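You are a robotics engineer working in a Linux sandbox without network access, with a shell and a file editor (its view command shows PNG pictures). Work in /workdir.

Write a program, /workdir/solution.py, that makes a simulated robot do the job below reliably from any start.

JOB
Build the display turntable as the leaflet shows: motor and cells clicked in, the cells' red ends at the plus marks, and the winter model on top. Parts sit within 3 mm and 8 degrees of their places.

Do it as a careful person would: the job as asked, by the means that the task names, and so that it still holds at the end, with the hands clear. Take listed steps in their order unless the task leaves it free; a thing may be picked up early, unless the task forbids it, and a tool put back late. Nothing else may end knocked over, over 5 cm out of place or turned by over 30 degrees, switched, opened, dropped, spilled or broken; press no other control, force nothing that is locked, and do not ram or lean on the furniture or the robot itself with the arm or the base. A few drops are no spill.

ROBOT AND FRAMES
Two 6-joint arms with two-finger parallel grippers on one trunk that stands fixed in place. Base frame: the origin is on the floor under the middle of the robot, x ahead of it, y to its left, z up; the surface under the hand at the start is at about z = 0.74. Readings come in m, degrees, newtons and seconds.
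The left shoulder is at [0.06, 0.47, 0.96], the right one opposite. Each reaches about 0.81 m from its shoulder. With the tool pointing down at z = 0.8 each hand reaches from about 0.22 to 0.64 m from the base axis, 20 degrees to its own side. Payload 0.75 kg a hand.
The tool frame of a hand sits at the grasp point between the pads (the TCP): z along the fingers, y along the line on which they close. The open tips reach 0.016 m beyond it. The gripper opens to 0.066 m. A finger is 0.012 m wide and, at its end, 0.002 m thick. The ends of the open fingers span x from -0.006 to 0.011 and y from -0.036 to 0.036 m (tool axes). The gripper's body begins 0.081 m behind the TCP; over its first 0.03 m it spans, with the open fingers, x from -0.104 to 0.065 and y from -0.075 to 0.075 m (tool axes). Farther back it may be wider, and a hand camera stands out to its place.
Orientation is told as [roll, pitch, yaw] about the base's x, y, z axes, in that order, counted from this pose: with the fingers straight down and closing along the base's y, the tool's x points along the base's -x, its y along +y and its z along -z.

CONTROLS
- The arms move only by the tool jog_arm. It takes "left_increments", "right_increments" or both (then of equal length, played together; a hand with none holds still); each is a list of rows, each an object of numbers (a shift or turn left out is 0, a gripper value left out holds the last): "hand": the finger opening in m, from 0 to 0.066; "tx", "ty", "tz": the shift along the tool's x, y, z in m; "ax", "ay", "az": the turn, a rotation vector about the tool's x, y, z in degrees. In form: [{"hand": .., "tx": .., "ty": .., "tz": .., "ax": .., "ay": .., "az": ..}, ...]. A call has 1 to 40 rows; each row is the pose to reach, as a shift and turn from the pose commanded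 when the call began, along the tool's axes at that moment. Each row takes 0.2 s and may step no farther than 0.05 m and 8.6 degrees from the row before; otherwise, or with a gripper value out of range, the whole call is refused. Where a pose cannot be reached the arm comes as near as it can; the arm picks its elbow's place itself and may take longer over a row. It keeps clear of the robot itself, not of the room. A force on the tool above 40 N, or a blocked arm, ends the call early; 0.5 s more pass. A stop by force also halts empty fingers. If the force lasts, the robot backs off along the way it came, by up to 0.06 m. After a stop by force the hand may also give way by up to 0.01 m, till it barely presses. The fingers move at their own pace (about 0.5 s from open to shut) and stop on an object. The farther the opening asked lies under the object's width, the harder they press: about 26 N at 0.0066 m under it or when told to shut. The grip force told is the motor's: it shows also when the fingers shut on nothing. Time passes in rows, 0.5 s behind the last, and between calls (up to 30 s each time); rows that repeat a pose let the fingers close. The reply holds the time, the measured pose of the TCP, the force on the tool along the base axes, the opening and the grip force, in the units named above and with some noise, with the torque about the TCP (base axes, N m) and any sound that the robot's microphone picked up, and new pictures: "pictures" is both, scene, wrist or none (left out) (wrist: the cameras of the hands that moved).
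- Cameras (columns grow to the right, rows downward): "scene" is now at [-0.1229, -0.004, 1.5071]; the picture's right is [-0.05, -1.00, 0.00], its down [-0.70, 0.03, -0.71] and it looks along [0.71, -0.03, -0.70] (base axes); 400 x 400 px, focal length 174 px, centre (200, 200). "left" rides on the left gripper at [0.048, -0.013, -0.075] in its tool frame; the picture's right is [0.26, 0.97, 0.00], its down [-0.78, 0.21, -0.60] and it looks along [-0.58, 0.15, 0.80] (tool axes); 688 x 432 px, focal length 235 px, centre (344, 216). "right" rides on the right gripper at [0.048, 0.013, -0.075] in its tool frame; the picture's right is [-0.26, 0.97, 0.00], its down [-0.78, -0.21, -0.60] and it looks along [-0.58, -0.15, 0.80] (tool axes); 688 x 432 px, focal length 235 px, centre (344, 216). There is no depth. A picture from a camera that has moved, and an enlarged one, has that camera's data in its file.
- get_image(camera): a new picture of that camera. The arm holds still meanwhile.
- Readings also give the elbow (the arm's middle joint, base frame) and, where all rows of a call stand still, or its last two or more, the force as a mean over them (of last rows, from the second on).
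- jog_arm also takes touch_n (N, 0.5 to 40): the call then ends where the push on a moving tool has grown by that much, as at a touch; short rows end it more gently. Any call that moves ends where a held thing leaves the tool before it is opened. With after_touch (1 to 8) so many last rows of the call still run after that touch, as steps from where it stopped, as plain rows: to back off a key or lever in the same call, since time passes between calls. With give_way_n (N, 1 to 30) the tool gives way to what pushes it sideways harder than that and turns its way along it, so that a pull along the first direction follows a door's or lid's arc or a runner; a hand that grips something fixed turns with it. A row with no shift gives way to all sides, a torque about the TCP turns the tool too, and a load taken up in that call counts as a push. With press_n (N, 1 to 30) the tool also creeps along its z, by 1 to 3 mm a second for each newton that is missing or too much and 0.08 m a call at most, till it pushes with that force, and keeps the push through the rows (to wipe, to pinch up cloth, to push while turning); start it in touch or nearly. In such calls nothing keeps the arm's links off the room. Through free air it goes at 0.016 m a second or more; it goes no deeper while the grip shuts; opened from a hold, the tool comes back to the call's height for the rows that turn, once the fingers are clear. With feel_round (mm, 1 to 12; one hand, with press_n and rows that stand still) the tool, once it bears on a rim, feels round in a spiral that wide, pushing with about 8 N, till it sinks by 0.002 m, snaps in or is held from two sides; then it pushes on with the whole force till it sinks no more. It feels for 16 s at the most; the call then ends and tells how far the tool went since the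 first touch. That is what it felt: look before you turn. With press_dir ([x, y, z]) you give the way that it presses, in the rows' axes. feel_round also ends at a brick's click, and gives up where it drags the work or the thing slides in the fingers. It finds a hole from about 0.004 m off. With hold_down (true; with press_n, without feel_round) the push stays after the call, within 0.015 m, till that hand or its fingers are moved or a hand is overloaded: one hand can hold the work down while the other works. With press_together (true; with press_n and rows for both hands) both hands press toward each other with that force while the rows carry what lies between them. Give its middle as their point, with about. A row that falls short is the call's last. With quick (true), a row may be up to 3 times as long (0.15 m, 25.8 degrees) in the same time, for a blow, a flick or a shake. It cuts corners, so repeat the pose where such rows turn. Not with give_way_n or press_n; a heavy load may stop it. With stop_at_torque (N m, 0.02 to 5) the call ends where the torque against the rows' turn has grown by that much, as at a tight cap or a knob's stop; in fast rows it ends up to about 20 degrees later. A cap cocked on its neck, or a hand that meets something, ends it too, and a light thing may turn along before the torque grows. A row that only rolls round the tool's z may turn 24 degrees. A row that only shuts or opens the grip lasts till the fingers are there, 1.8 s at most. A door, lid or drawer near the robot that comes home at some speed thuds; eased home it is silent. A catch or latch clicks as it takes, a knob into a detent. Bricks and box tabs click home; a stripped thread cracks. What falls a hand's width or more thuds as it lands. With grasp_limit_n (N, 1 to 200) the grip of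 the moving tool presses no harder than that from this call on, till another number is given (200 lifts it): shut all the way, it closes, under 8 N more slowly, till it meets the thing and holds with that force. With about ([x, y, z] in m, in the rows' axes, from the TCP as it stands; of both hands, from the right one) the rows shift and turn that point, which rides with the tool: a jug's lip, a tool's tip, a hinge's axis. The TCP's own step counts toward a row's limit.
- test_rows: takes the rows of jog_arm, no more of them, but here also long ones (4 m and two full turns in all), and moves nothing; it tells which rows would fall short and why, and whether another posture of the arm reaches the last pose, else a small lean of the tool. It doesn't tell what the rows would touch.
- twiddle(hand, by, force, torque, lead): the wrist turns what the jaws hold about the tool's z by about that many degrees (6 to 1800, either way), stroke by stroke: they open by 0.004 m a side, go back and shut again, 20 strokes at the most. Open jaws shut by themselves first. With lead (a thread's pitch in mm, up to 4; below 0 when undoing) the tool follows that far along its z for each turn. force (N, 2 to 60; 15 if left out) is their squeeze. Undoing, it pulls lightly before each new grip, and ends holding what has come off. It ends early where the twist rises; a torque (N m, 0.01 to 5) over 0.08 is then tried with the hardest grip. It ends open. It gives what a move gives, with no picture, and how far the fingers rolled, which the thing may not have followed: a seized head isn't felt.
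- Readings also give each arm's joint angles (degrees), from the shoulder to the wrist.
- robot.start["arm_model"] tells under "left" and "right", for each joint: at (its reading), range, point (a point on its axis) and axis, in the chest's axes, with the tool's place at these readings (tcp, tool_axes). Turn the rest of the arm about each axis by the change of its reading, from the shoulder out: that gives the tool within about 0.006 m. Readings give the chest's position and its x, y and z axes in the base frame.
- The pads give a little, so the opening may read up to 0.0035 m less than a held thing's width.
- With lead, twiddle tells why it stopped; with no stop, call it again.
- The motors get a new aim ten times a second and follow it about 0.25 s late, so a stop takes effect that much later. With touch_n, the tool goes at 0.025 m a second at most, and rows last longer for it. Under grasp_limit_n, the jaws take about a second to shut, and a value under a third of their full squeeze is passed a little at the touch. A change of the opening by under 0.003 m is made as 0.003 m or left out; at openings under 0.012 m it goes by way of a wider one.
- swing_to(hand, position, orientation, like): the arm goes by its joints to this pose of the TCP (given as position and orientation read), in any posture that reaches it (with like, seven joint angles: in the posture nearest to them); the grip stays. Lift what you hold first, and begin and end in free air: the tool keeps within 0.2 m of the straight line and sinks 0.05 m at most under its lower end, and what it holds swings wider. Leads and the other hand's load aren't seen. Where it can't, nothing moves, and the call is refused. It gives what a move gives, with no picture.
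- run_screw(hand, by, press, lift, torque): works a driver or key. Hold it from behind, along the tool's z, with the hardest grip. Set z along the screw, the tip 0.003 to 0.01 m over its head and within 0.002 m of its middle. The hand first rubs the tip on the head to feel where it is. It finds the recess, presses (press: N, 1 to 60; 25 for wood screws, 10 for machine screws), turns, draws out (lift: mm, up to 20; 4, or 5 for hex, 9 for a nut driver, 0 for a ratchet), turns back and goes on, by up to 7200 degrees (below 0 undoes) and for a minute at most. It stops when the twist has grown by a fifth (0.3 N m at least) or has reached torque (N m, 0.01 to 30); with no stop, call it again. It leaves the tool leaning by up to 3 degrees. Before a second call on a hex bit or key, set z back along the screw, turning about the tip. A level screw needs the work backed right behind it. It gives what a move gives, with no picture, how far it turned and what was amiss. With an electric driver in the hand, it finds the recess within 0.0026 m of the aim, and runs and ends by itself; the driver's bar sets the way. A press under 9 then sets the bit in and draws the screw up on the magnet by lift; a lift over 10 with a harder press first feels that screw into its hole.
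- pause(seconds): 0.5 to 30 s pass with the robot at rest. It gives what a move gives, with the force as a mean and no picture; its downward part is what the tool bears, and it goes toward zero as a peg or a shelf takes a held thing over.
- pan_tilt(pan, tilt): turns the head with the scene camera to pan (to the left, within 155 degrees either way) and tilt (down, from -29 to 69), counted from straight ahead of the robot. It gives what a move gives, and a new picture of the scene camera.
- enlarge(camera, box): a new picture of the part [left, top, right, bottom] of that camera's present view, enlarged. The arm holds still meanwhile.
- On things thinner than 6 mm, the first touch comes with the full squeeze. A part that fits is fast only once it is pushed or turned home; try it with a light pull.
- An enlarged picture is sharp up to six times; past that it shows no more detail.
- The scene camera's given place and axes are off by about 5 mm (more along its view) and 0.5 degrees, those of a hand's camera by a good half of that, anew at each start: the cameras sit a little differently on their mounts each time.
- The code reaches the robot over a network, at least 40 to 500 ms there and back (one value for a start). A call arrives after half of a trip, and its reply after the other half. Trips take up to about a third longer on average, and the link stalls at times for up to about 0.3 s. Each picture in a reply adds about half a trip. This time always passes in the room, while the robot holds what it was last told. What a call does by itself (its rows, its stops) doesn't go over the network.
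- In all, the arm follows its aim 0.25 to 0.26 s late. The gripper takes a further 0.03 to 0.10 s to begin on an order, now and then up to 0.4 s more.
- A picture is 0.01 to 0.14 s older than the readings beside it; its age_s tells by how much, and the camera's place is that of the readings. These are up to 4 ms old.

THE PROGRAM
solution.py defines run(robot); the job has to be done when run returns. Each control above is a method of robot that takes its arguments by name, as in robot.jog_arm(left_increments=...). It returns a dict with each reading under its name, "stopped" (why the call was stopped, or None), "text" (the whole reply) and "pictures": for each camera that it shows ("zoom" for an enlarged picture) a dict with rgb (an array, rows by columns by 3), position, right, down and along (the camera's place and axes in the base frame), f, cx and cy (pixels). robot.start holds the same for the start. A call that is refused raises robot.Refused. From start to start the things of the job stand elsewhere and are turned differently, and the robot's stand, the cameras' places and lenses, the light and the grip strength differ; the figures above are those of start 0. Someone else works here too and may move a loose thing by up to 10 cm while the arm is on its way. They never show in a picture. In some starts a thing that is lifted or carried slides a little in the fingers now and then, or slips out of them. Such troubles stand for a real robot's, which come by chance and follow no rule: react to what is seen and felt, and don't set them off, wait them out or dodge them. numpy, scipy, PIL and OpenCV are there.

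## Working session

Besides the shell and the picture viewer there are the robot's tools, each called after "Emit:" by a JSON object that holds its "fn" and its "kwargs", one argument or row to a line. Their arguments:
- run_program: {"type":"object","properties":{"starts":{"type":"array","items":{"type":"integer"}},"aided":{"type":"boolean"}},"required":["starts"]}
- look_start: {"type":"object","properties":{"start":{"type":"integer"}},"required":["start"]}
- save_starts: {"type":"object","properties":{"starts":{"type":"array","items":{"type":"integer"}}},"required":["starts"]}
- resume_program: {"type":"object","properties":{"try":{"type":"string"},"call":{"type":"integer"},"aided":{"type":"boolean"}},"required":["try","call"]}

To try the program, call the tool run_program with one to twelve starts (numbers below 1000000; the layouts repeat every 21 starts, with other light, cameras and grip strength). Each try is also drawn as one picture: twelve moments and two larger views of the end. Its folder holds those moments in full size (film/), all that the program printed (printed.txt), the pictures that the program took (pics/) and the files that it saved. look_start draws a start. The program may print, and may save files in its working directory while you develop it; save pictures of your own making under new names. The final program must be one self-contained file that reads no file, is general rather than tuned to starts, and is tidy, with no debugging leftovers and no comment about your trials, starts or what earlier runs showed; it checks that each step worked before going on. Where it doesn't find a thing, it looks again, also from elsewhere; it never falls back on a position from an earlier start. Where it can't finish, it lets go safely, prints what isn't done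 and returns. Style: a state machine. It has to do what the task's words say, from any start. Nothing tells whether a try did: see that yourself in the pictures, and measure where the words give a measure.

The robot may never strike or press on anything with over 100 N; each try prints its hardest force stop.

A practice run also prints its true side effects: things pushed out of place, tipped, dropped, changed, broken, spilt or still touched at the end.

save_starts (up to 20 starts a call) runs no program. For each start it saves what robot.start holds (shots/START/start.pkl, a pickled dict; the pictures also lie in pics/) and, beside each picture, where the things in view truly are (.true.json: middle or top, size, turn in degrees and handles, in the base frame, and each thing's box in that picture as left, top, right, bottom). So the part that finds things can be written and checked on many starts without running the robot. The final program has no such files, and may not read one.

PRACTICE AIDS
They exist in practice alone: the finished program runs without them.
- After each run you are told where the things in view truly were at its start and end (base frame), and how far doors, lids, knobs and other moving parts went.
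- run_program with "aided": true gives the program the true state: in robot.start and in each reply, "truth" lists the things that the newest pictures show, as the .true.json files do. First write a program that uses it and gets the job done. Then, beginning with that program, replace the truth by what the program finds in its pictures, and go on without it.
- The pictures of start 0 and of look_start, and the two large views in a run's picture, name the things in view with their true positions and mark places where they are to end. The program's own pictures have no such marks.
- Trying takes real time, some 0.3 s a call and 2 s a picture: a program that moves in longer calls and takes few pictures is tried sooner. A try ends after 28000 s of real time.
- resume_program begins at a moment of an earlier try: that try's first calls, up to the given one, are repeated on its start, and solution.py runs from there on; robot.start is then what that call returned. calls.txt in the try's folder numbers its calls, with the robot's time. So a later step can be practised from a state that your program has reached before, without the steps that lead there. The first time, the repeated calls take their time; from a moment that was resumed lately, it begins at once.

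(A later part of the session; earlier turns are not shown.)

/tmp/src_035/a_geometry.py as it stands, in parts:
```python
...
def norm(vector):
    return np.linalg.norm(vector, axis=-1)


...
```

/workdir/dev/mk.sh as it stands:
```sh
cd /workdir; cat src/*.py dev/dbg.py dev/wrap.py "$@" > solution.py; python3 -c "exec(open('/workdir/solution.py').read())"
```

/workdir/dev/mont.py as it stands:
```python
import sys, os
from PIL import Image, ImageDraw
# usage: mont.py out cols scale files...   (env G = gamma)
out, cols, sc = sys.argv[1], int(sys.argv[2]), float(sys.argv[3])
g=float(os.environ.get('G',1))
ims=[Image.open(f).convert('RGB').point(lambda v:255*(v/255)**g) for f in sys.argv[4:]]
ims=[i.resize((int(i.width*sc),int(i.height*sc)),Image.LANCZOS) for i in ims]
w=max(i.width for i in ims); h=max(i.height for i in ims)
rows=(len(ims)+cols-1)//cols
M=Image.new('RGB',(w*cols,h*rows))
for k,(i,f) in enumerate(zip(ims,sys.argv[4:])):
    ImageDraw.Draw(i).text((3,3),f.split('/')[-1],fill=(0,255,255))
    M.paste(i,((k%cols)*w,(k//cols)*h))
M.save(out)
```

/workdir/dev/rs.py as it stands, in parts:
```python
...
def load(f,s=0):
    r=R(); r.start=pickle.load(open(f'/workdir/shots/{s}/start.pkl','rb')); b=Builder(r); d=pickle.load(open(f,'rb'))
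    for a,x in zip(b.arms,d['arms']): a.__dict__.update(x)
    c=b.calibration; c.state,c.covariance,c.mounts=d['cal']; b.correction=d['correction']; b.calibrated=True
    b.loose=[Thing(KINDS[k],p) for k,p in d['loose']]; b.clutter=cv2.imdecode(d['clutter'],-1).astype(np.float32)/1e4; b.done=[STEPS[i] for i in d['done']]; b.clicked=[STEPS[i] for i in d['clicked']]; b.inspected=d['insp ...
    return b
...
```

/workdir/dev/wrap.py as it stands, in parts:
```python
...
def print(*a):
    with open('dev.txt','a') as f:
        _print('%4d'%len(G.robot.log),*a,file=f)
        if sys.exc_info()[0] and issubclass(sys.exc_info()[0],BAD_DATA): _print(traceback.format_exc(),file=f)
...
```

View /tmp/m.png

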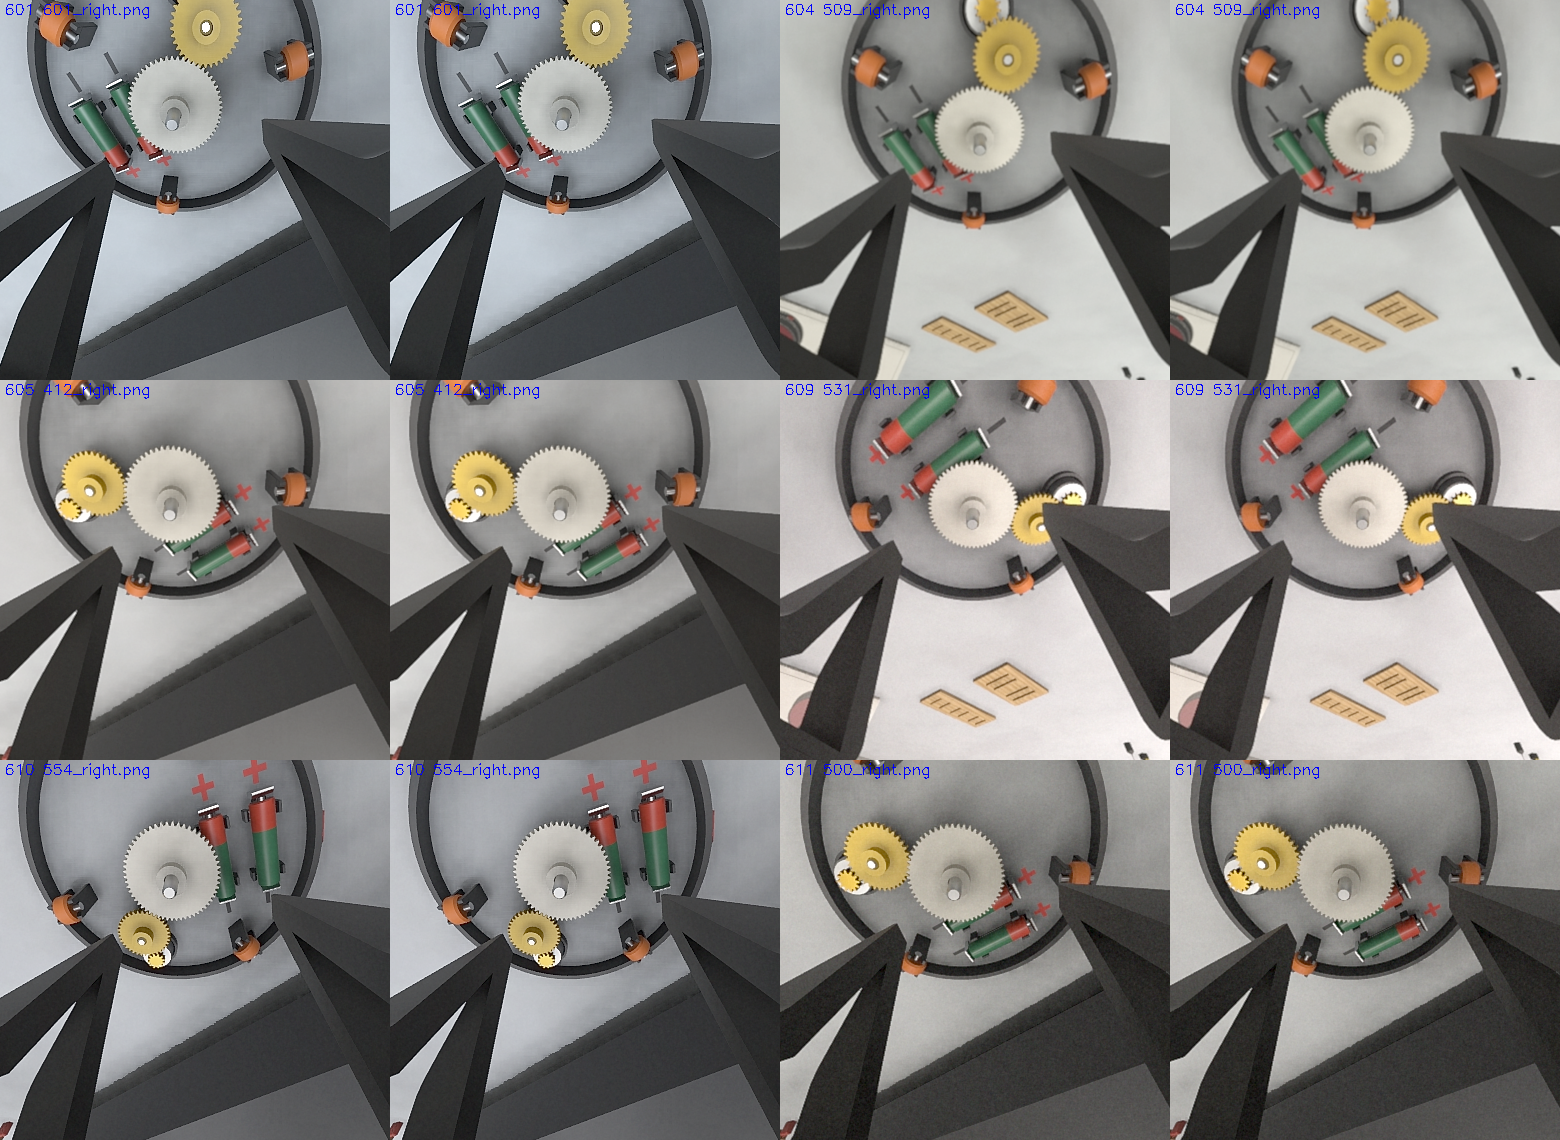

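```bash
cd /workdir; ls runs/036_start611/pics | grep png | sort -n | tail -19 | tr '\n' ' '; echo; grep -n -i "stop\|left the\|pause\|pan_tilt" runs/036_start606/calls.txt | head -8 | cut -c1-160; ls runs/036_start606/pics | grep png | sort -n | tr '\n' ' ' | cut -c1-2200
```

```text
494_zoom.png 495_zoom.png 496_zoom.png 497_zoom.png 498_zoom.png 500_right.png 501_zoom.png 503_zoom.png 506_zoom.png 524_zoom.png 544_zoom.png 547_zoom.png 549_zoom.png 569_zoom.png 570_right.png 574_zoom.png 575_right.png 587_right.png 588_zoom.png 
5:5 9.1 s pan_tilt
269:269 440.8 s pause
000_left.png 000_right.png 000_scene.png 006_scene.png 007_zoom.png 008_zoom.png 009_zoom.png 010_zoom.png 011_zoom.png 012_zoom.png 013_zoom.png 014_zoom.png 017_left.png 020_right.png 023_right.png 025_right.png 028_right.png 031_right.png 034_right.png 038_left.png 040_left.png 043_left.png 046_left.png 049_left.png 051_zoom.png 056_zoom.png 091_zoom.png 093_zoom.png 120_right.png 126_right.png 142_right.png 144_right.png 147_right.png 149_right.png 152_right.png 155_left.png 158_left.png 160_left.png 163_left.png 165_left.png 168_zoom.png 170_zoom.png 184_zoom.png 185_left.png 205_zoom.png 209_zoom.png 234_zoom.png 236_zoom.png 252_zoom.png 253_left.png 274_zoom.png 276_zoom.png 290_zoom.png 291_left.png 314_zoom.png 316_zoom.png 329_zoom.png 330_left.png 333_zoom.png 334_left.png 354_left.png 355_zoom.png 358_zoom.png 360_zoom.png 372_zoom.png 373_left.png 384_left.png 385_zoom.png 388_zoom.png 390_zoom.png 402_zoom.png 403_left.png 414_left.png 415_zoom.png 417_zoom.png 421_zoom.png 434_zoom.png 435_left.png 450_left.png 451_zoom.png 453_zoom.png 458_zoom.png 470_zoom.png 471_left.png 486_left.png 487_zoom.png 490_right.png 491_zoom.png 492_zoom.png 493_zoom.png 494_zoom.png 495_zoom.png 497_zoom.png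 500_zoom.png 518_zoom.png 540_zoom.png 542_zoom.png 545_zoom.png 566_zoom.png 567_right.png 580_right.png 581_zoom.png 
```

```bash
cd /workdir; sed -n 255,276p runs/036_start606/calls.txt | tr '\n' ';' | cut -c1-900; python3 dev/mont.py /tmp/m.png 2 0.8 runs/036_start611/pics/500_right.png runs/036_start611/pics/501_zoom.png runs/036_start606/pics/291_left.png runs/036_start606/pics/330_left.png runs/036_start611/pics/498_zoom.png runs/036_start606/pics/490_right.png
```

```text
255 424.2 s get_image;256 425.6 s jog_arm;257 426.6 s jog_arm;258 427.6 s jog_arm;259 428.6 s jog_arm;260 429.7 s jog_arm;261 430.7 s jog_arm;262 431.7 s jog_arm;263 432.9 s jog_arm;264 433.7 s jog_arm;265 435.3 s jog_arm;266 437.1 s jog_arm;267 438.1 s jog_arm;268 439.6 s jog_arm;269 440.8 s pause;270 441.6 s jog_arm;271 442.4 s jog_arm;272 444.2 s jog_arm;273 445.0 s swing_to;274 446.1 s jog_arm;275 449.2 s jog_arm;276 450.2 s jog_arm;
```

View /tmp/m.png

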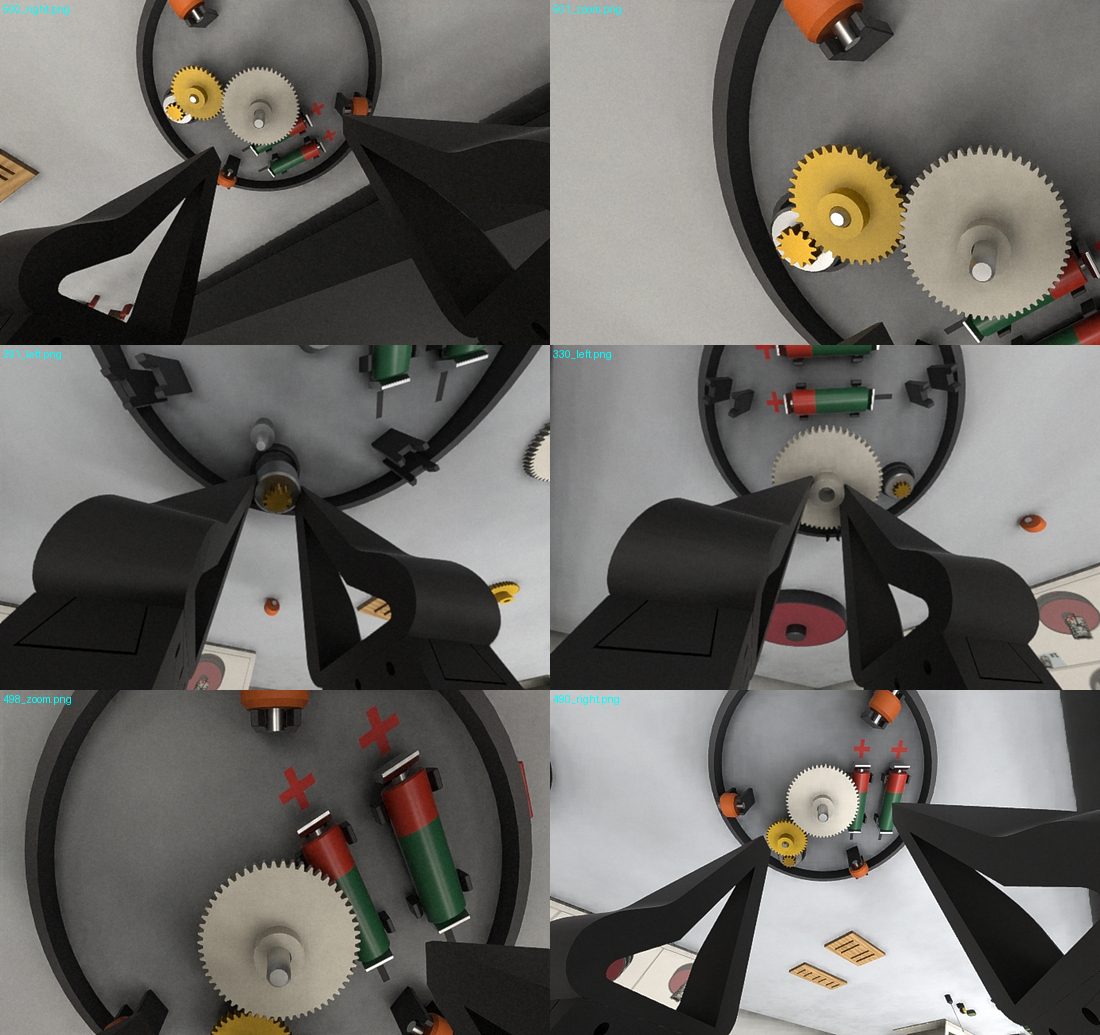

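Emit:
{"fn": "run_program", "kwargs": {
  "starts": [612,613,614,615,616,617,618,619,620,629]
}}

```text
start 612: the program ran to its end; ended at 934 s after 652 calls; force stops 0; side effects: none; picture: runs/037_start612/film.png
truly, at the start (base frame, m): turntable base middle [0.591, -0.004, 0.768], turned -4.0 degrees; small gear middle [0.467, -0.144, 0.746], turned -119.0 degrees; large gear middle [0.42, 0.001, 0.746], turned -15.0 degrees; orange roller middle [0.584, 0.149, 0.749], turned 45.0 degrees; orange roller middle [0.671, 0.18, 0.749], turned 179.0 degrees; orange roller middle [0.736, 0.324, 0.749], turned 124.0 degrees; turntable platter middle [0.418, -0.292, 0.758], turned 174.0 degrees; mounted winter model middle [0.605, -0.353, 0.766], turned 9.0 degrees; small motor middle [0.379, 0.131, 0.752], turned 122.0 degrees; green cell middle [0.387, 0.384, 0.747], turned 8.0 degrees; green cell middle [0.334, 0.261, 0.747], turned -84.0 degrees; cell rest middle [0.496, 0.285, 0.745], turned -90.0 degrees; roller rest middle [0.606, 0.285, 0.744], turned -90.0 degrees
truly, at the end (base frame, m): turntable base middle [0.33, 0.038, 0.768], turned -36.0 degrees; large gear middle [0.331, 0.039, 0.772], turned -6.0 degrees; orange roller middle [0.36, -0.027, 0.775], turned -66.0 degrees; turntable platter middle [0.331, 0.039, 0.784], turned -74.0 degrees; mounted winter model middle [0.322, 0.027, 0.813], turned -37.0 degrees; green cell middle [0.295, -0.01, 0.757], turned -36.0 degrees; green cell middle [0.313, 0.015, 0.757], turned -36.0 degrees; model fuel can middle [0.291, 0.62, 0.751], turned -75.0 degrees; model tool chest middle [0.221, 0.69, 0.748], turned -80.0 degrees; turret shell middle [0.306, 0.708, 0.752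], turned -84.0 degrees; cell rest middle [0.496, 0.285, 0.745], turned -90.0 degrees; model gun middle [0.388, 0.787, 0.746], turned -87.0 degrees

start 613: the program ran to its end; ended at 927 s after 522 calls; force stops 0; side effects: none; picture: runs/037_start613/film.png
truly, at the start (base frame, m): turntable base middle [0.468, -0.015, 0.768], turned -93.0 degrees; small gear middle [0.308, 0.149, 0.746], turned 175.0 degrees; large gear middle [0.569, 0.156, 0.746], turned -113.0 degrees; orange roller middle [0.527, 0.37, 0.749], turned -109.0 degrees; orange roller middle [0.554, 0.302, 0.749], turned -84.0 degrees; turntable platter middle [0.577, -0.265, 0.758], turned 166.0 degrees; mounted winter model middle [0.371, -0.353, 0.766], turned 89.0 degrees; small motor middle [0.433, 0.154, 0.752], turned -20.0 degrees; green cell middle [0.442, 0.292, 0.75], turned -4.0 degrees; green cell middle [0.475, 0.207, 0.747], turned -146.0 degrees; cell rest middle [0.496, 0.285, 0.745], turned -90.0 degrees; roller rest middle [0.606, 0.285, 0.744], turned -90.0 degrees; model aerial middle [0.466, 0.63, 0.776], turned -90.0 degrees; model fuel can middle [0.291, 0.62, 0.751], turned -75.0 degrees
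truly, at the end (base frame, m): turntable base middle [0.336, 0.034, 0.768], turned -95.0 degrees; large gear middle [0.337, 0.034, 0.772], turned -129.0 degrees; orange roller middle [0.296, -0.025, 0.775], turned -125.0 degrees; turntable platter middle [0.337, 0.034, 0.784], turned -154.0 degrees; mounted winter model middle [0.322, 0.036, 0.813], turned -95.0 degrees; green cell middle [0.307, 0.036, 0.757], turned -95.0 degrees; green cell middle [0.277, 0.039, 0.757], turned -94.0 degrees; model tool chest middle [0.221, 0.69, 0.748], turned -80.0 degrees; turret shell middle [0.306, 0.708, 0.752], turned -84.0 degrees; cell rest middle [0.496, 0.285, 0.745], turned -90.0 degrees; model gun middle [0.388, 0.787, 0.746], turned -87.0 degrees

start 614: the program ran to its end; ended at 764 s after 537 calls; force stops 0; side effects: none; picture: runs/037_start614/film.png
truly, at the start (base frame, m): turntable base middle [0.59, -0.032, 0.768], turned 99.0 degrees; small gear middle [0.727, 0.234, 0.746], turned 118.0 degrees; large gear middle [0.443, 0.405, 0.746], turned -104.0 degrees; orange roller middle [0.473, 0.369, 0.749], turned 49.0 degrees; orange roller middle [0.533, 0.132, 0.749], turned -127.0 degrees; orange roller middle [0.705, 0.384, 0.749], turned -154.0 degrees; turntable platter middle [0.546, -0.261, 0.758], turned -84.0 degrees; mounted winter model middle [0.58, -0.441, 0.766], turned 61.0 degrees; small motor middle [0.439, 0.122, 0.752], turned -35.0 degrees; green cell middle [0.535, 0.233, 0.753], turned 176.0 degrees; green cell middle [0.411, 0.233, 0.747], turned -64.0 degrees; cell rest middle [0.51, 0.234, 0.745], turned -90.0 degrees; roller rest middle [0.606, 0.285, 0.744], turned -90.0 degrees
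truly, at the end (base frame, m): turntable base middle [0.336, 0.037, 0.768], turned 83.0 degrees; small gear middle [0.298, 0.009, 0.772], turned 142.0 degrees; large gear middle [0.335, 0.037, 0.772], turned -141.0 degrees; orange roller middle [0.263, 0.046, 0.775], turned -6.0 degrees; orange roller middle [0.364, -0.029, 0.775], turned 113.0 degrees; orange roller middle [0.378, 0.095, 0.775], turned -126.0 degrees; turntable platter middle [0.335, 0.038, 0.784], turned -46.0 degrees; mounted winter model middle [0.351, 0.037, 0.813], turned 83.0 degrees; small motor middle [0.295, -0.016, 0.76], turned -86.0 degrees; green cell middle [0.395, 0.031, 0.757], turned 84.0 degrees; green cell middle [0.365, 0.034, 0.757], turned 83.0 degrees; model tool chest middle [0.221, 0.69, 0.748], turned -80.0 degrees; turret shell middle [0.306, 0.708, 0.752], turned -84.0 degrees

start 615: the program ran to its end; ended at 724 s after 494 calls; force stops 0; side effects: none; picture: runs/037_start615/film.png
truly, at the start (base frame, m): turntable base middle [0.495, -0.035, 0.768], turned -88.0 degrees; large gear middle [0.386, 0.277, 0.746], turned 85.0 degrees; orange roller middle [0.393, 0.173, 0.749], turned -127.0 degrees; turntable platter middle [0.392, -0.28, 0.758], turned -177.0 degrees; mounted winter model middle [0.624, -0.405, 0.766], turned -106.0 degrees; green cell middle [0.509, 0.208, 0.747], turned 173.0 degrees; turret shell middle [0.306, 0.708, 0.752], turned -84.0 degrees; model tool chest middle [0.221, 0.69, 0.748], turned -80.0 degrees; model gun middle [0.388, 0.787, 0.746], turned -87.0 degrees; model fuel can middle [0.291, 0.62, 0.751], turned -75.0 degrees; model fuel can middle [0.221, 0.62, 0.751], turned -105.0 degrees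; model aerial middle [0.466, 0.63, 0.776], turned -90.0 degrees; armoured car chassis middle [0.351, 1.03, 0.772], turned -90.0 degrees
truly, at the end (base frame, m): turntable base middle [0.339, 0.031, 0.768], turned -101.0 degrees; large gear middle [0.34, 0.031, 0.772], turned 60.0 degrees; orange roller middle [0.293, -0.023, 0.775], turned -131.0 degrees; turntable platter middle [0.34, 0.031, 0.784], turned 127.0 degrees; mounted winter model middle [0.325, 0.035, 0.813], turned -102.0 degrees; green cell middle [0.281, 0.042, 0.758], turned -101.0 degrees; green cell middle [0.31, 0.036, 0.757], turned -101.0 degrees; model tool chest middle [0.221, 0.69, 0.748], turned -80.0 degrees; turret shell middle [0.306, 0.708, 0.752], turned -84.0 degrees; cell rest middle [0.501, 0.305, 0.745], turned -96.0 degrees; model gun middle [0.388, 0.787, 0.746], turned -87.0 degrees
grasp: the small gear is not where it was seen

start 616: the program ran to its end; ended at 785 s after 507 calls; force stops 0; side effects: none; picture: runs/037_start616/film.png
truly, at the start (base frame, m): turntable base middle [0.375, -0.073, 0.768], turned 96.0 degrees; small gear middle [0.512, -0.105, 0.746], turned -170.0 degrees; large gear middle [0.659, 0.179, 0.746], turned 0.0 degrees; orange roller middle [0.544, -0.047, 0.749], turned 174.0 degrees; orange roller middle [0.434, 0.162, 0.749], turned -68.0 degrees; turntable platter middle [0.59, -0.264, 0.758], turned -178.0 degrees; mounted winter model middle [0.567, -0.473, 0.766], turned 3.0 degrees; small motor middle [0.58, 0.157, 0.752], turned -82.0 degrees; green cell middle [0.398, 0.402, 0.747], turned -147.0 degrees; green cell middle [0.443, 0.277, 0.747], turned -105.0 degrees; cell rest middle [0.511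, 0.291, 0.745], turned -76.0 degrees; roller rest middle [0.606, 0.285, 0.744], turned -90.0 degrees
truly, at the end (base frame, m): turntable base middle [0.338, 0.033, 0.768], turned 111.0 degrees; small gear middle [0.318, -0.01, 0.772], turned -153.0 degrees; large gear middle [0.337, 0.033, 0.772], turned 69.0 degrees; orange roller middle [0.349, 0.105, 0.775], turned -99.0 degrees; orange roller middle [0.393, -0.013, 0.775], turned -39.0 degrees; turntable platter middle [0.337, 0.033, 0.784], turned -141.0 degrees; mounted winter model middle [0.351, 0.039, 0.813], turned 110.0 degrees; small motor middle [0.326, -0.032, 0.76], turned -121.0 degrees; green cell middle [0.365, 0.044, 0.757], turned 111.0 degrees; green cell middle [0.393, 0.054, 0.757], turned 111.0 degrees; model tool chest middle [0.221, 0.69, 0.748], turned -80.0 degrees; turret shell middle [0.306, 0.708, 0.752], turned -84.0 degrees; cell rest middle [0.511, 0.291, 0.745], turned -76.0 degrees

start 617: the program ran to its end; ended at 718 s after 511 calls; force stops 0; side effects: none; picture: runs/037_start617/film.png
truly, at the start (base frame, m): turntable base middle [0.545, -0.035, 0.768], turned -174.0 degrees; small gear middle [0.463, 0.206, 0.746], turned -141.0 degrees; large gear middle [0.63, 0.136, 0.746], turned 149.0 degrees; orange roller middle [0.733, 0.31, 0.749], turned -149.0 degrees; orange roller middle [0.529, 0.1, 0.749], turned 165.0 degrees; orange roller middle [0.657, 0.412, 0.749], turned 57.0 degrees; turntable platter middle [0.528, -0.269, 0.758], turned -16.0 degrees; mounted winter model middle [0.593, -0.45, 0.766], turned 76.0 degrees; small motor middle [0.472, 0.109, 0.752], turned 1.0 degrees; green cell middle [0.599, 0.431, 0.747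], turned -131.0 degrees; green cell middle [0.396, 0.232, 0.747], turned -31.0 degrees; cell rest middle [0.546, 0.285, 0.745], turned -90.0 degrees
truly, at the end (base frame, m): turntable base middle [0.335, 0.036, 0.768], turned 164.0 degrees; small gear middle [0.357, -0.006, 0.772], turned -170.0 degrees; large gear middle [0.334, 0.035, 0.772], turned -137.0 degrees; orange roller middle [0.784, 0.301, 0.749], turned 113.0 degrees; orange roller middle [0.405, 0.052, 0.775], turned 14.0 degrees; turntable platter middle [0.528, -0.269, 0.758], turned -16.0 degrees; mounted winter model middle [0.593, -0.45, 0.766], turned 76.0 degrees; small motor middle [0.38, -0.013, 0.76], turned -20.0 degrees; green cell middle [0.343, 0.063, 0.757], turned 164.0 degrees; green cell middle [0.351, 0.092, 0.757], turned 164.0 degrees; model tool chest middle [0.271, 0.69, 0.748], turned -80.0 degrees; turret shell middle [0.356, 0.708, 0.752], turned -84.0 degrees
fetch: a place is out of the left arm's reach
choose: the roller cannot be taken where it lies
choose: the roller cannot be taken where it lies
choose: the roller cannot be taken where it lies
choose: the roller cannot be taken where it lies
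choose: the roller cannot be taken where it lies
choose: the roller cannot be taken where it lies
choose: the roller cannot be taken where it lies
choose: the roller cannot be taken where it lies
choose: the roller cannot be taken where it lies
choose: the roller cannot be taken where it lies
choose: the roller cannot be taken where it lies
choose: the roller cannot be taken where it lies
choose: the roller cannot be taken where it lies
choose: the roller cannot be taken where it lies
Not done: roller, platter, model

start 618: the program ran to its end; ended at 1489 s after 1009 calls; force stops 0; side effects: none; picture: runs/037_start618/film.png
truly, at the start (base frame, m): turntable base middle [0.574, -0.039, 0.768], turned -91.0 degrees; small gear middle [0.411, -0.062, 0.746], turned -25.0 degrees; large gear middle [0.658, 0.12, 0.746], turned -146.0 degrees; orange roller middle [0.543, 0.127, 0.749], turned 27.0 degrees; orange roller middle [0.478, 0.165, 0.749], turned -165.0 degrees; orange roller middle [0.443, 0.051, 0.749], turned 84.0 degrees; turntable platter middle [0.566, -0.266, 0.758], turned -168.0 degrees; mounted winter model middle [0.422, -0.463, 0.766], turned -26.0 degrees; small motor middle [0.332, 0.001, 0.752], turned 61.0 degrees; green cell middle [0.456, 0.211, 0.747], turned 5.0 degrees; green cell middle [0.336, 0.064, 0.747], turned -30.0 degrees; cell rest middle [0.496, 0.285, 0.745], turned -90.0 degrees
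truly, at the end (base frame, m): turntable base middle [0.574, -0.039, 0.768], turned -91.0 degrees; small gear middle [0.411, -0.062, 0.746], turned -25.0 degrees; large gear middle [0.658, 0.12, 0.746], turned -146.0 degrees; orange roller middle [0.543, 0.127, 0.749], turned 27.0 degrees; orange roller middle [0.478, 0.165, 0.749], turned -165.0 degrees; orange roller middle [0.538, 0.054, 0.749], turned -45.0 degrees; turntable platter middle [0.566, -0.266, 0.758], turned -168.0 degrees; mounted winter model middle [0.422, -0.463, 0.766], turned -26.0 degrees; green cell middle [0.456, 0.211, 0.747], turned 5.0 degrees; green cell middle [0.341, 0.212, 0.747], turned -44.0 degrees; model tool chest middle [0.221, 0.69, 0.748], turned -80.0 degrees; turret shell middle [0.306, 0.708, 0.752], turned -84.0 degrees; cell rest middle [0.496, 0.285, 0.745], turned -90.0 degrees; model gun middle [0.388, 0.787, 0.746], turned -87.0 degrees
set_down: the left arm did not arrive: stopped in row 1 (left hand): the held thing left the tool; the commanded pose is now the measured one
fetch: the roller is not where it was seen
Not done: cell, cell, motor, large gear, small gear, roller, roller, roller, platter, model

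start 619: the program ran to its end; ended at 819 s after 534 calls; force stops 0; side effects: none; picture: runs/037_start619/film.png
truly, at the start (base frame, m): turntable base middle [0.567, -0.014, 0.768], turned -88.0 degrees; small gear middle [0.522, 0.137, 0.746], turned 101.0 degrees; large gear middle [0.286, -0.008, 0.746], turned 134.0 degrees; orange roller middle [0.58, 0.186, 0.749], turned 85.0 degrees; orange roller middle [0.387, 0.168, 0.749], turned -142.0 degrees; turntable platter middle [0.573, -0.261, 0.758], turned 1.0 degrees; mounted winter model middle [0.402, -0.394, 0.766], turned 146.0 degrees; small motor middle [0.315, 0.095, 0.752], turned -140.0 degrees; green cell middle [0.32, 0.185, 0.747], turned -103.0 degrees; cell rest middle [0.496, 0.285, 0.745], turned -90.0 degrees; roller rest middle [0.606, 0.285, 0.744], turned -90.0 degrees
truly, at the end (base frame, m): turntable base middle [0.344, 0.044, 0.768], turned -152.0 degrees; small gear middle [0.389, 0.03, 0.772], turned 83.0 degrees; large gear middle [0.345, 0.043, 0.772], turned -138.0 degrees; orange roller middle [0.273, 0.045, 0.775], turned 178.0 degrees; orange roller middle [0.383, 0.104, 0.775], turned 58.0 degrees; orange roller middle [0.379, -0.021, 0.775], turned -62.0 degrees; turntable platter middle [0.345, 0.043, 0.784], turned 44.0 degrees; mounted winter model middle [0.338, 0.057, 0.813], turned -152.0 degrees; small motor middle [0.411, 0.041, 0.76], turned -98.0 degrees; green cell middle [0.33, 0.069, 0.757], turned -152.0 degrees; green cell middle [0.316, 0.096, 0.757], turned -152.0 degrees; model fuel can middle [0.291, 0.62, 0.751], turned -75.0 degrees; model fuel can middle [0.221, 0.62, 0.751], turned -105.0 degrees; model tool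 chest middle [0.221, 0.69, 0.748], turned -80.0 degrees; turret shell middle [0.306, 0.708, 0.752], turned -84.0 degrees; model aerial middle [0.466, 0.63, 0.776], turned -90.0 degrees
fetch: the cell is not where it was seen

start 620: the program ran to its end; ended at 892 s after 597 calls; force stops 0; side effects: none; picture: runs/037_start620/film.png
truly, at the start (base frame, m): turntable base middle [0.388, -0.035, 0.768], turned -178.0 degrees; small gear middle [0.565, 0.391, 0.746], turned -43.0 degrees; large gear middle [0.603, 0.113, 0.746], turned -93.0 degrees; orange roller middle [0.724, 0.268, 0.749], turned -85.0 degrees; orange roller middle [0.629, 0.035, 0.749], turned 85.0 degrees; turntable platter middle [0.481, -0.272, 0.758], turned 8.0 degrees; mounted winter model middle [0.532, -0.466, 0.766], turned 38.0 degrees; small motor middle [0.493, 0.179, 0.752], turned -148.0 degrees; green cell middle [0.412, 0.345, 0.747], turned -144.0 degrees; green cell middle [0.347, 0.184, 0.747], turned -21.0 degrees; cell rest middle [0.496, 0.285, 0.745], turned -90.0 degrees; roller rest middle [0.606, 0.285, 0.744], turned -90.0 degrees
truly, at the end (base frame, m): turntable base middle [0.337, 0.033, 0.768], turned 174.0 degrees; small gear middle [0.367, -0.004, 0.772], turned -79.0 degrees; large gear middle [0.337, 0.032, 0.772], turned -25.0 degrees; orange roller middle [0.403, 0.062, 0.775], turned 25.0 degrees; orange roller middle [0.33, -0.04, 0.775], turned 85.0 degrees; orange roller middle [0.279, 0.074, 0.775], turned 145.0 degrees; turntable platter middle [0.337, 0.032, 0.784], turned 32.0 degrees; mounted winter model middle [0.339, 0.047, 0.813], turned 174.0 degrees; small motor middle [0.39, -0.007, 0.76], turned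 -153.0 degrees; green cell middle [0.342, 0.092, 0.757], turned 174.0 degrees; green cell middle [0.339, 0.062, 0.757], turned 175.0 degrees; model fuel can middle [0.291, 0.62, 0.751], turned -75.0 degrees; model fuel can middle [0.221, 0.62, 0.751], turned -105.0 degrees; model tool chest middle [0.221, 0.69, 0.748], turned -80.0 degrees; turret shell middle [0.306, 0.708, 0.752], turned -84.0 degrees; model aerial middle [0.466, 0.63, 0.776], turned -90.0 degrees
drag: the base is not where it was

start 629: the program ran to its end; ended at 802 s after 556 calls; force stops 0; side effects: none; picture: runs/037_start629/film.png
truly, at the start (base frame, m): turntable base middle [0.572, -0.016, 0.768], turned -158.0 degrees; small gear middle [0.395, -0.042, 0.746], turned -18.0 degrees; large gear middle [0.361, 0.09, 0.746], turned -10.0 degrees; orange roller middle [0.612, 0.146, 0.749], turned -148.0 degrees; orange roller middle [0.658, 0.189, 0.749], turned -52.0 degrees; orange roller middle [0.747, 0.262, 0.749], turned -164.0 degrees; turntable platter middle [0.522, -0.293, 0.758], turned 115.0 degrees; mounted winter model middle [0.582, -0.509, 0.766], turned -47.0 degrees; small motor middle [0.351, 0.021, 0.752], turned -56.0 degrees; green cell middle [0.562, 0.223, 0.747], turned -55.0 degrees; green cell middle [0.389, 0.192, 0.747], turned 108.0 degrees; cell rest middle [0.493, 0.26, 0.745], turned -89.0 degrees; roller rest middle [0.606, 0.285, 0.744], turned -90.0 degrees; model aerial middle [0.466, 0.63, 0.776], turned -90.0 degrees
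truly, at the end (base frame, m): turntable base middle [0.333, 0.041, 0.768], turned 177.0 degrees; small gear middle [0.364, 0.005, 0.772], turned -35.0 degrees; large gear middle [0.332, 0.04, 0.772], turned -14.0 degrees; orange roller middle [0.329, -0.032, 0.775], turned 87.0 degrees; orange roller middle [0.397, 0.073, 0.775], turned -153.0 degrees; orange roller middle [0.273, 0.079, 0.775], turned 147.0 degrees; turntable platter middle [0.333, 0.04, 0.784], turned 172.0 degrees; mounted winter model middle [0.334, 0.056, 0.813], turned 175.0 degrees; small motor middle [0.388, 0.004, 0.76], turned 169.0 degrees; green cell middle [0.336, 0.1, 0.757], turned 177.0 degrees; green cell middle [0.334, 0.07, 0.757], turned 177.0 degrees; model fuel can middle [0.291, 0.62, 0.751], turned -75.0 degrees; model fuel can middle [0.221, 0.62, 0.751], turned -105.0 degrees; model tool chest middle [0.221, 0.69, 0.748], turned -80.0 degrees; turret shell middle [0.306, 0.708, 0.752], turned -84.0 degrees; model aerial middle [0.466, 0.63, 0.776], turned -90.0 degrees
```

```bash
cd /workdir; cp solution.py /tmp/final_036.py; grep -n "pan_tilt\|pause" runs/037_start617/calls.txt | head -4 | tr '\n' ';'; echo; ls runs/037_start617/pics | grep png | sort -n | tr '\n' ' ' | sed 's/.png//g' | cut -c300-1300; echo;  grep -n "pan_tilt\|pause" runs/037_start618/calls.txt | head | tr '\n' ';'; echo; ls runs/037_start618/pics | grep png | sort -n | tr '\n' ' ' | sed 's/.png//g' | cut -c200-1200
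```

```text
5:5 9.4 s pan_tilt;386:386 567.8 s pause;392:392 577.6 s pan_tilt;400:400 587.5 s pan_tilt;
ght 111_right 115_left 117_left 120_left 122_left 125_left 127_zoom 130_zoom 141_zoom 143_left 165_zoom 168_zoom 183_zoom 184_left 204_zoom 208_zoom 221_zoom 222_left 234_left 249_zoom 256_zoom 279_zoom 283_zoom 295_zoom 296_left 316_left 317_zoom 320_zoom 322_zoom 333_zoom 334_left 350_left 352_zoom 354_zoom 356_zoom 368_zoom 369_left 384_left 385_zoom 389_zoom 392_zoom 404_zoom 405_left 420_left 421_zoom 423_zoom 426_zoom 433_scene 434_zoom 435_zoom 436_zoom 437_zoom 438_zoom 439_zoom 440_zoom 441_scene 442_zoom 443_zoom 444_zoom 445_zoom 446_zoom 447_zoom 448_zoom 449_scene 450_zoom 451_zoom 452_zoom 453_zoom 454_zoom 455_zoom 456_zoom 457_scene 458_zoom 459_zoom 460_zoom 461_zoom 462_zoom 463_zoom 464_zoom 465_scene 466_zoom 467_zoom 468_zoom 469_zoom 470_zoom 471_zoom 472_zoom 473_scene 474_zoom 475_zoom 476_zoom 477_zoom 478_zoom 479_zoom 480_zoom 481_scene 482_zoom 483_zoom 484_zoom 485_zoom 486_zoom 487_zoom 488_zoom 489_scene 490_zoom 491_zoom 492_zoom 493_zoom 494_zoom 495_zoo

5:5 10.2 s pan_tilt;87:87 171.6 s pause;94:94 183.4 s pan_tilt;105:105 204.2 s pause;111:111 215.6 s pan_tilt;
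45_left 048_left 051_left 053_zoom 057_zoom 088_zoom 090_zoom 116_scene 117_zoom 118_zoom 119_zoom 120_zoom 121_zoom 122_zoom 123_zoom 124_zoom 127_zoom 135_scene 136_zoom 137_zoom 138_zoom 139_zoom 140_zoom 141_zoom 142_zoom 143_zoom 146_zoom 149_zoom 171_zoom 173_zoom 194_zoom 196_zoom 220_zoom 222_zoom 246_zoom 248_zoom 273_zoom 275_zoom 295_zoom 297_zoom 318_zoom 321_zoom 348_zoom 350_zoom 377_zoom 380_zoom 403_zoom 406_zoom 427_zoom 432_zoom 450_zoom 454_zoom 473_zoom 475_zoom 495_zoom 497_zoom 519_zoom 521_zoom 542_zoom 548_zoom 570_zoom 572_zoom 596_zoom 598_zoom 620_zoom 622_zoom 642_zoom 645_zoom 665_zoom 669_zoom 691_zoom 693_zoom 723_zoom 726_zoom 747_zoom 749_zoom 772_zoom 774_zoom 796_zoom 800_zoom 823_zoom 825_zoom 846_zoom 848_zoom 869_zoom 871_zoom 892_zoom 895_zoom 915_zoom 917_zoom 937_zoom 939_zoom 968_zoom 970_zoom 992_zoom 994_zoom 1018_zoom 1022_zoom 1042_zoom 1044_zoom 
```

```bash
cd /workdir; a=runs/037_start617/pics; b=runs/037_start618/pics; python3 dev/mont.py /tmp/m.png 4 0.56 $a/423_zoom.png $a/426_zoom.png $b/088_zoom.png $b/127_zoom.png $b/149_zoom.png $b/173_zoom.png $b/196_zoom.png $b/222_zoom.png $b/248_zoom.png $b/275_zoom.png $b/297_zoom.png $b/1044_zoom.png; sed -n 378,388p runs/037_start617/calls.txt | tr '\n' ';'; sh dev/mk.sh
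```

```text
378 554.4 s jog_arm;379 554.5 s get_image;380 555.0 s enlarge;381 560.9 s jog_arm;382 561.0 s enlarge;383 564.5 s jog_arm;384 565.5 s jog_arm;385 565.6 s enlarge;386 567.8 s pause;387 568.6 s jog_arm;388 569.5 s jog_arm;
```

View /tmp/m.png

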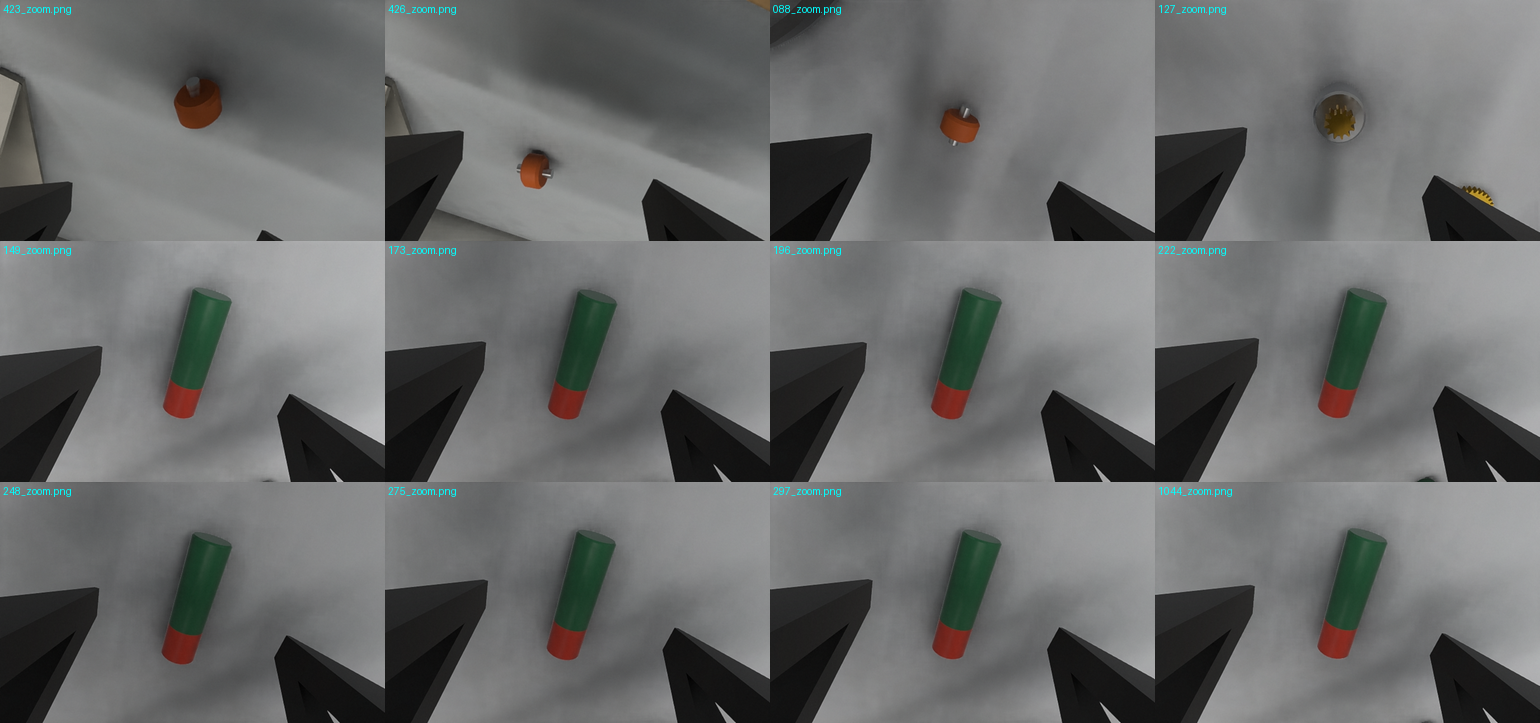

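```bash
cd /workdir; echo "G.cap=330" > /tmp/cap.py; sh dev/mk.sh /tmp/cap.py; python3 - <<'E'
# jumps of loose things that are not held: what the other person does
import glob,pickle,numpy as np
for d in sorted(glob.glob('runs/02[34]*')+glob.glob('runs/03[345]*')):
    log=pickle.load(open(d+'/log.pkl','rb')); seen={}; out=[]
    txt=[l for l in open(d+'/dev.txt') if 'not where' in l or 'SURPRISE' in l]
    for l in txt:
        i=int(l.split()[0]); name=l.split('the ')[1].split(' is')[0] if 'the ' in l else 'base'
        def P(rng):
            for j in rng:
                t=[x['centre'] for x in log[j][2].get('truth') or [] if x['name'].endswith(name)]
                if t: return t
            return []
        a=[p for j in range(0,max(i-6,1)) for p in P([j])]; b=[p for j in range(i-1,min(i+16,len(log))) for p in P([j])]
        for p in b:
            if a and min(np.linalg.norm(np.subtract(p,q)) for q in a)>.02:
                r=min(np.hypot(p[0]-.06,p[1]-s) for s in (.47,-.47)); out.append('%s (%.2f %.2f) r=%.3f'%(name,p[0],p[1],r)); break
    if out: print(d[-8:],'; '.join(sorted(set(out))))
E
python3 - <<'E'
import pickle,numpy as np
s=pickle.load(open(__import__('glob').glob('/workdir/shots/*/start.pkl')[0],'rb')); m=s['arm_model']['left']
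print(m['range']); p=np.array(m['point']); print(np.linalg.norm(p[3]-p[1]),np.linalg.norm(p[5]-p[3]),np.linalg.norm(np.array(m['tcp'])-p[5]),p.round(3).tolist())
E
```

```text
_start17 small gear (0.35 0.44) r=0.289
start105 motor (0.31 0.24) r=0.342
start106 small gear (0.43 0.13) r=0.503
start109 roller (0.69 0.12) r=0.721
start112 small gear (0.60 -0.11) r=0.649
start113 small gear (0.53 0.19) r=0.542
start114 base (0.61 -0.07) r=0.685
start116 base (0.44 -0.08) r=0.544
start213 motor (0.45 0.11) r=0.534
start216 cell (0.46 0.16) r=0.501
start223 roller (0.39 -0.01) r=0.568
start400 base (0.43 0.01) r=0.587
start402 large gear (0.36 -0.04) r=0.528
start404 base (0.35 -0.03) r=0.526
start405 small gear (0.70 0.20) r=0.696
start406 base (0.30 -0.03) r=0.503
start408 motor (0.29 0.03) r=0.499
start410 large gear (0.54 0.18) r=0.555
start416 model (0.61 -0.28) r=0.582
start502 base (0.28 0.11) r=0.423
start512 platter (0.59 -0.30) r=0.553
[[-175.0, 175.0], [-104.0, 70.0], [0.0, 0.0], [2.0, 178.0], [-175.0, 175.0], [-105.0, 126.0], [-175.0, 175.0]]
0.30585731967700236 0.29994859559597875 0.19982594926585487 [[0.06, 0.47, -0.048], [0.06, 0.47, 0.0], [0.06, 0.47, 0.0], [0.172, 0.404, 0.277], [0.342, 0.303, 0.25], [0.428, 0.253, 0.237], [0.426, 0.254, 0.132]]
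```

Emit:
{"fn": "resume_program", "kwargs": {
  "try": "037_start618",
  "call": 110,
  "aided": true
}}

```text
start 618: the program ran to its end; ended at 617 s after 254 calls; force stops 0; side effects: none; picture: runs/038_start618/film.png
truly, at the start (base frame, m): turntable base middle [0.574, -0.039, 0.768], turned -91.0 degrees; small gear middle [0.411, -0.062, 0.746], turned -25.0 degrees; large gear middle [0.658, 0.12, 0.746], turned -146.0 degrees; orange roller middle [0.543, 0.127, 0.749], turned 27.0 degrees; orange roller middle [0.478, 0.165, 0.749], turned -165.0 degrees; orange roller middle [0.443, 0.051, 0.749], turned 84.0 degrees; turntable platter middle [0.566, -0.266, 0.758], turned -168.0 degrees; mounted winter model middle [0.422, -0.463, 0.766], turned -26.0 degrees; small motor middle [0.332, 0.001, 0.752], turned 61.0 degrees; green cell middle [0.456, 0.211, 0.747], turned 5.0 degrees; green cell middle [0.336, 0.064, 0.747], turned -30.0 degrees; cell rest middle [0.496, 0.285, 0.745], turned -90.0 degrees
truly, at the end (base frame, m): turntable base middle [0.574, -0.039, 0.768], turned -91.0 degrees; small gear middle [0.411, -0.062, 0.746], turned -25.0 degrees; large gear middle [0.658, 0.12, 0.746], turned -146.0 degrees; orange roller middle [0.543, 0.127, 0.749], turned 27.0 degrees; orange roller middle [0.478, 0.165, 0.749], turned -165.0 degrees; orange roller middle [0.538, 0.054, 0.749], turned -45.0 degrees; turntable platter middle [0.566, -0.266, 0.758], turned -168.0 degrees; mounted winter model middle [0.422, -0.463, 0.766], turned -26.0 degrees; green cell middle [0.456, 0.211, 0.747], turned 5.0 degrees; green cell middle [0.339, 0.214, 0.747], turned -44.0 degrees; model tool chest middle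 [0.221, 0.69, 0.748], turned -80.0 degrees; turret shell middle [0.306, 0.708, 0.752], turned -84.0 degrees; cell rest middle [0.496, 0.285, 0.745], turned -90.0 degrees; model gun middle [0.388, 0.787, 0.746], turned -87.0 degrees
```

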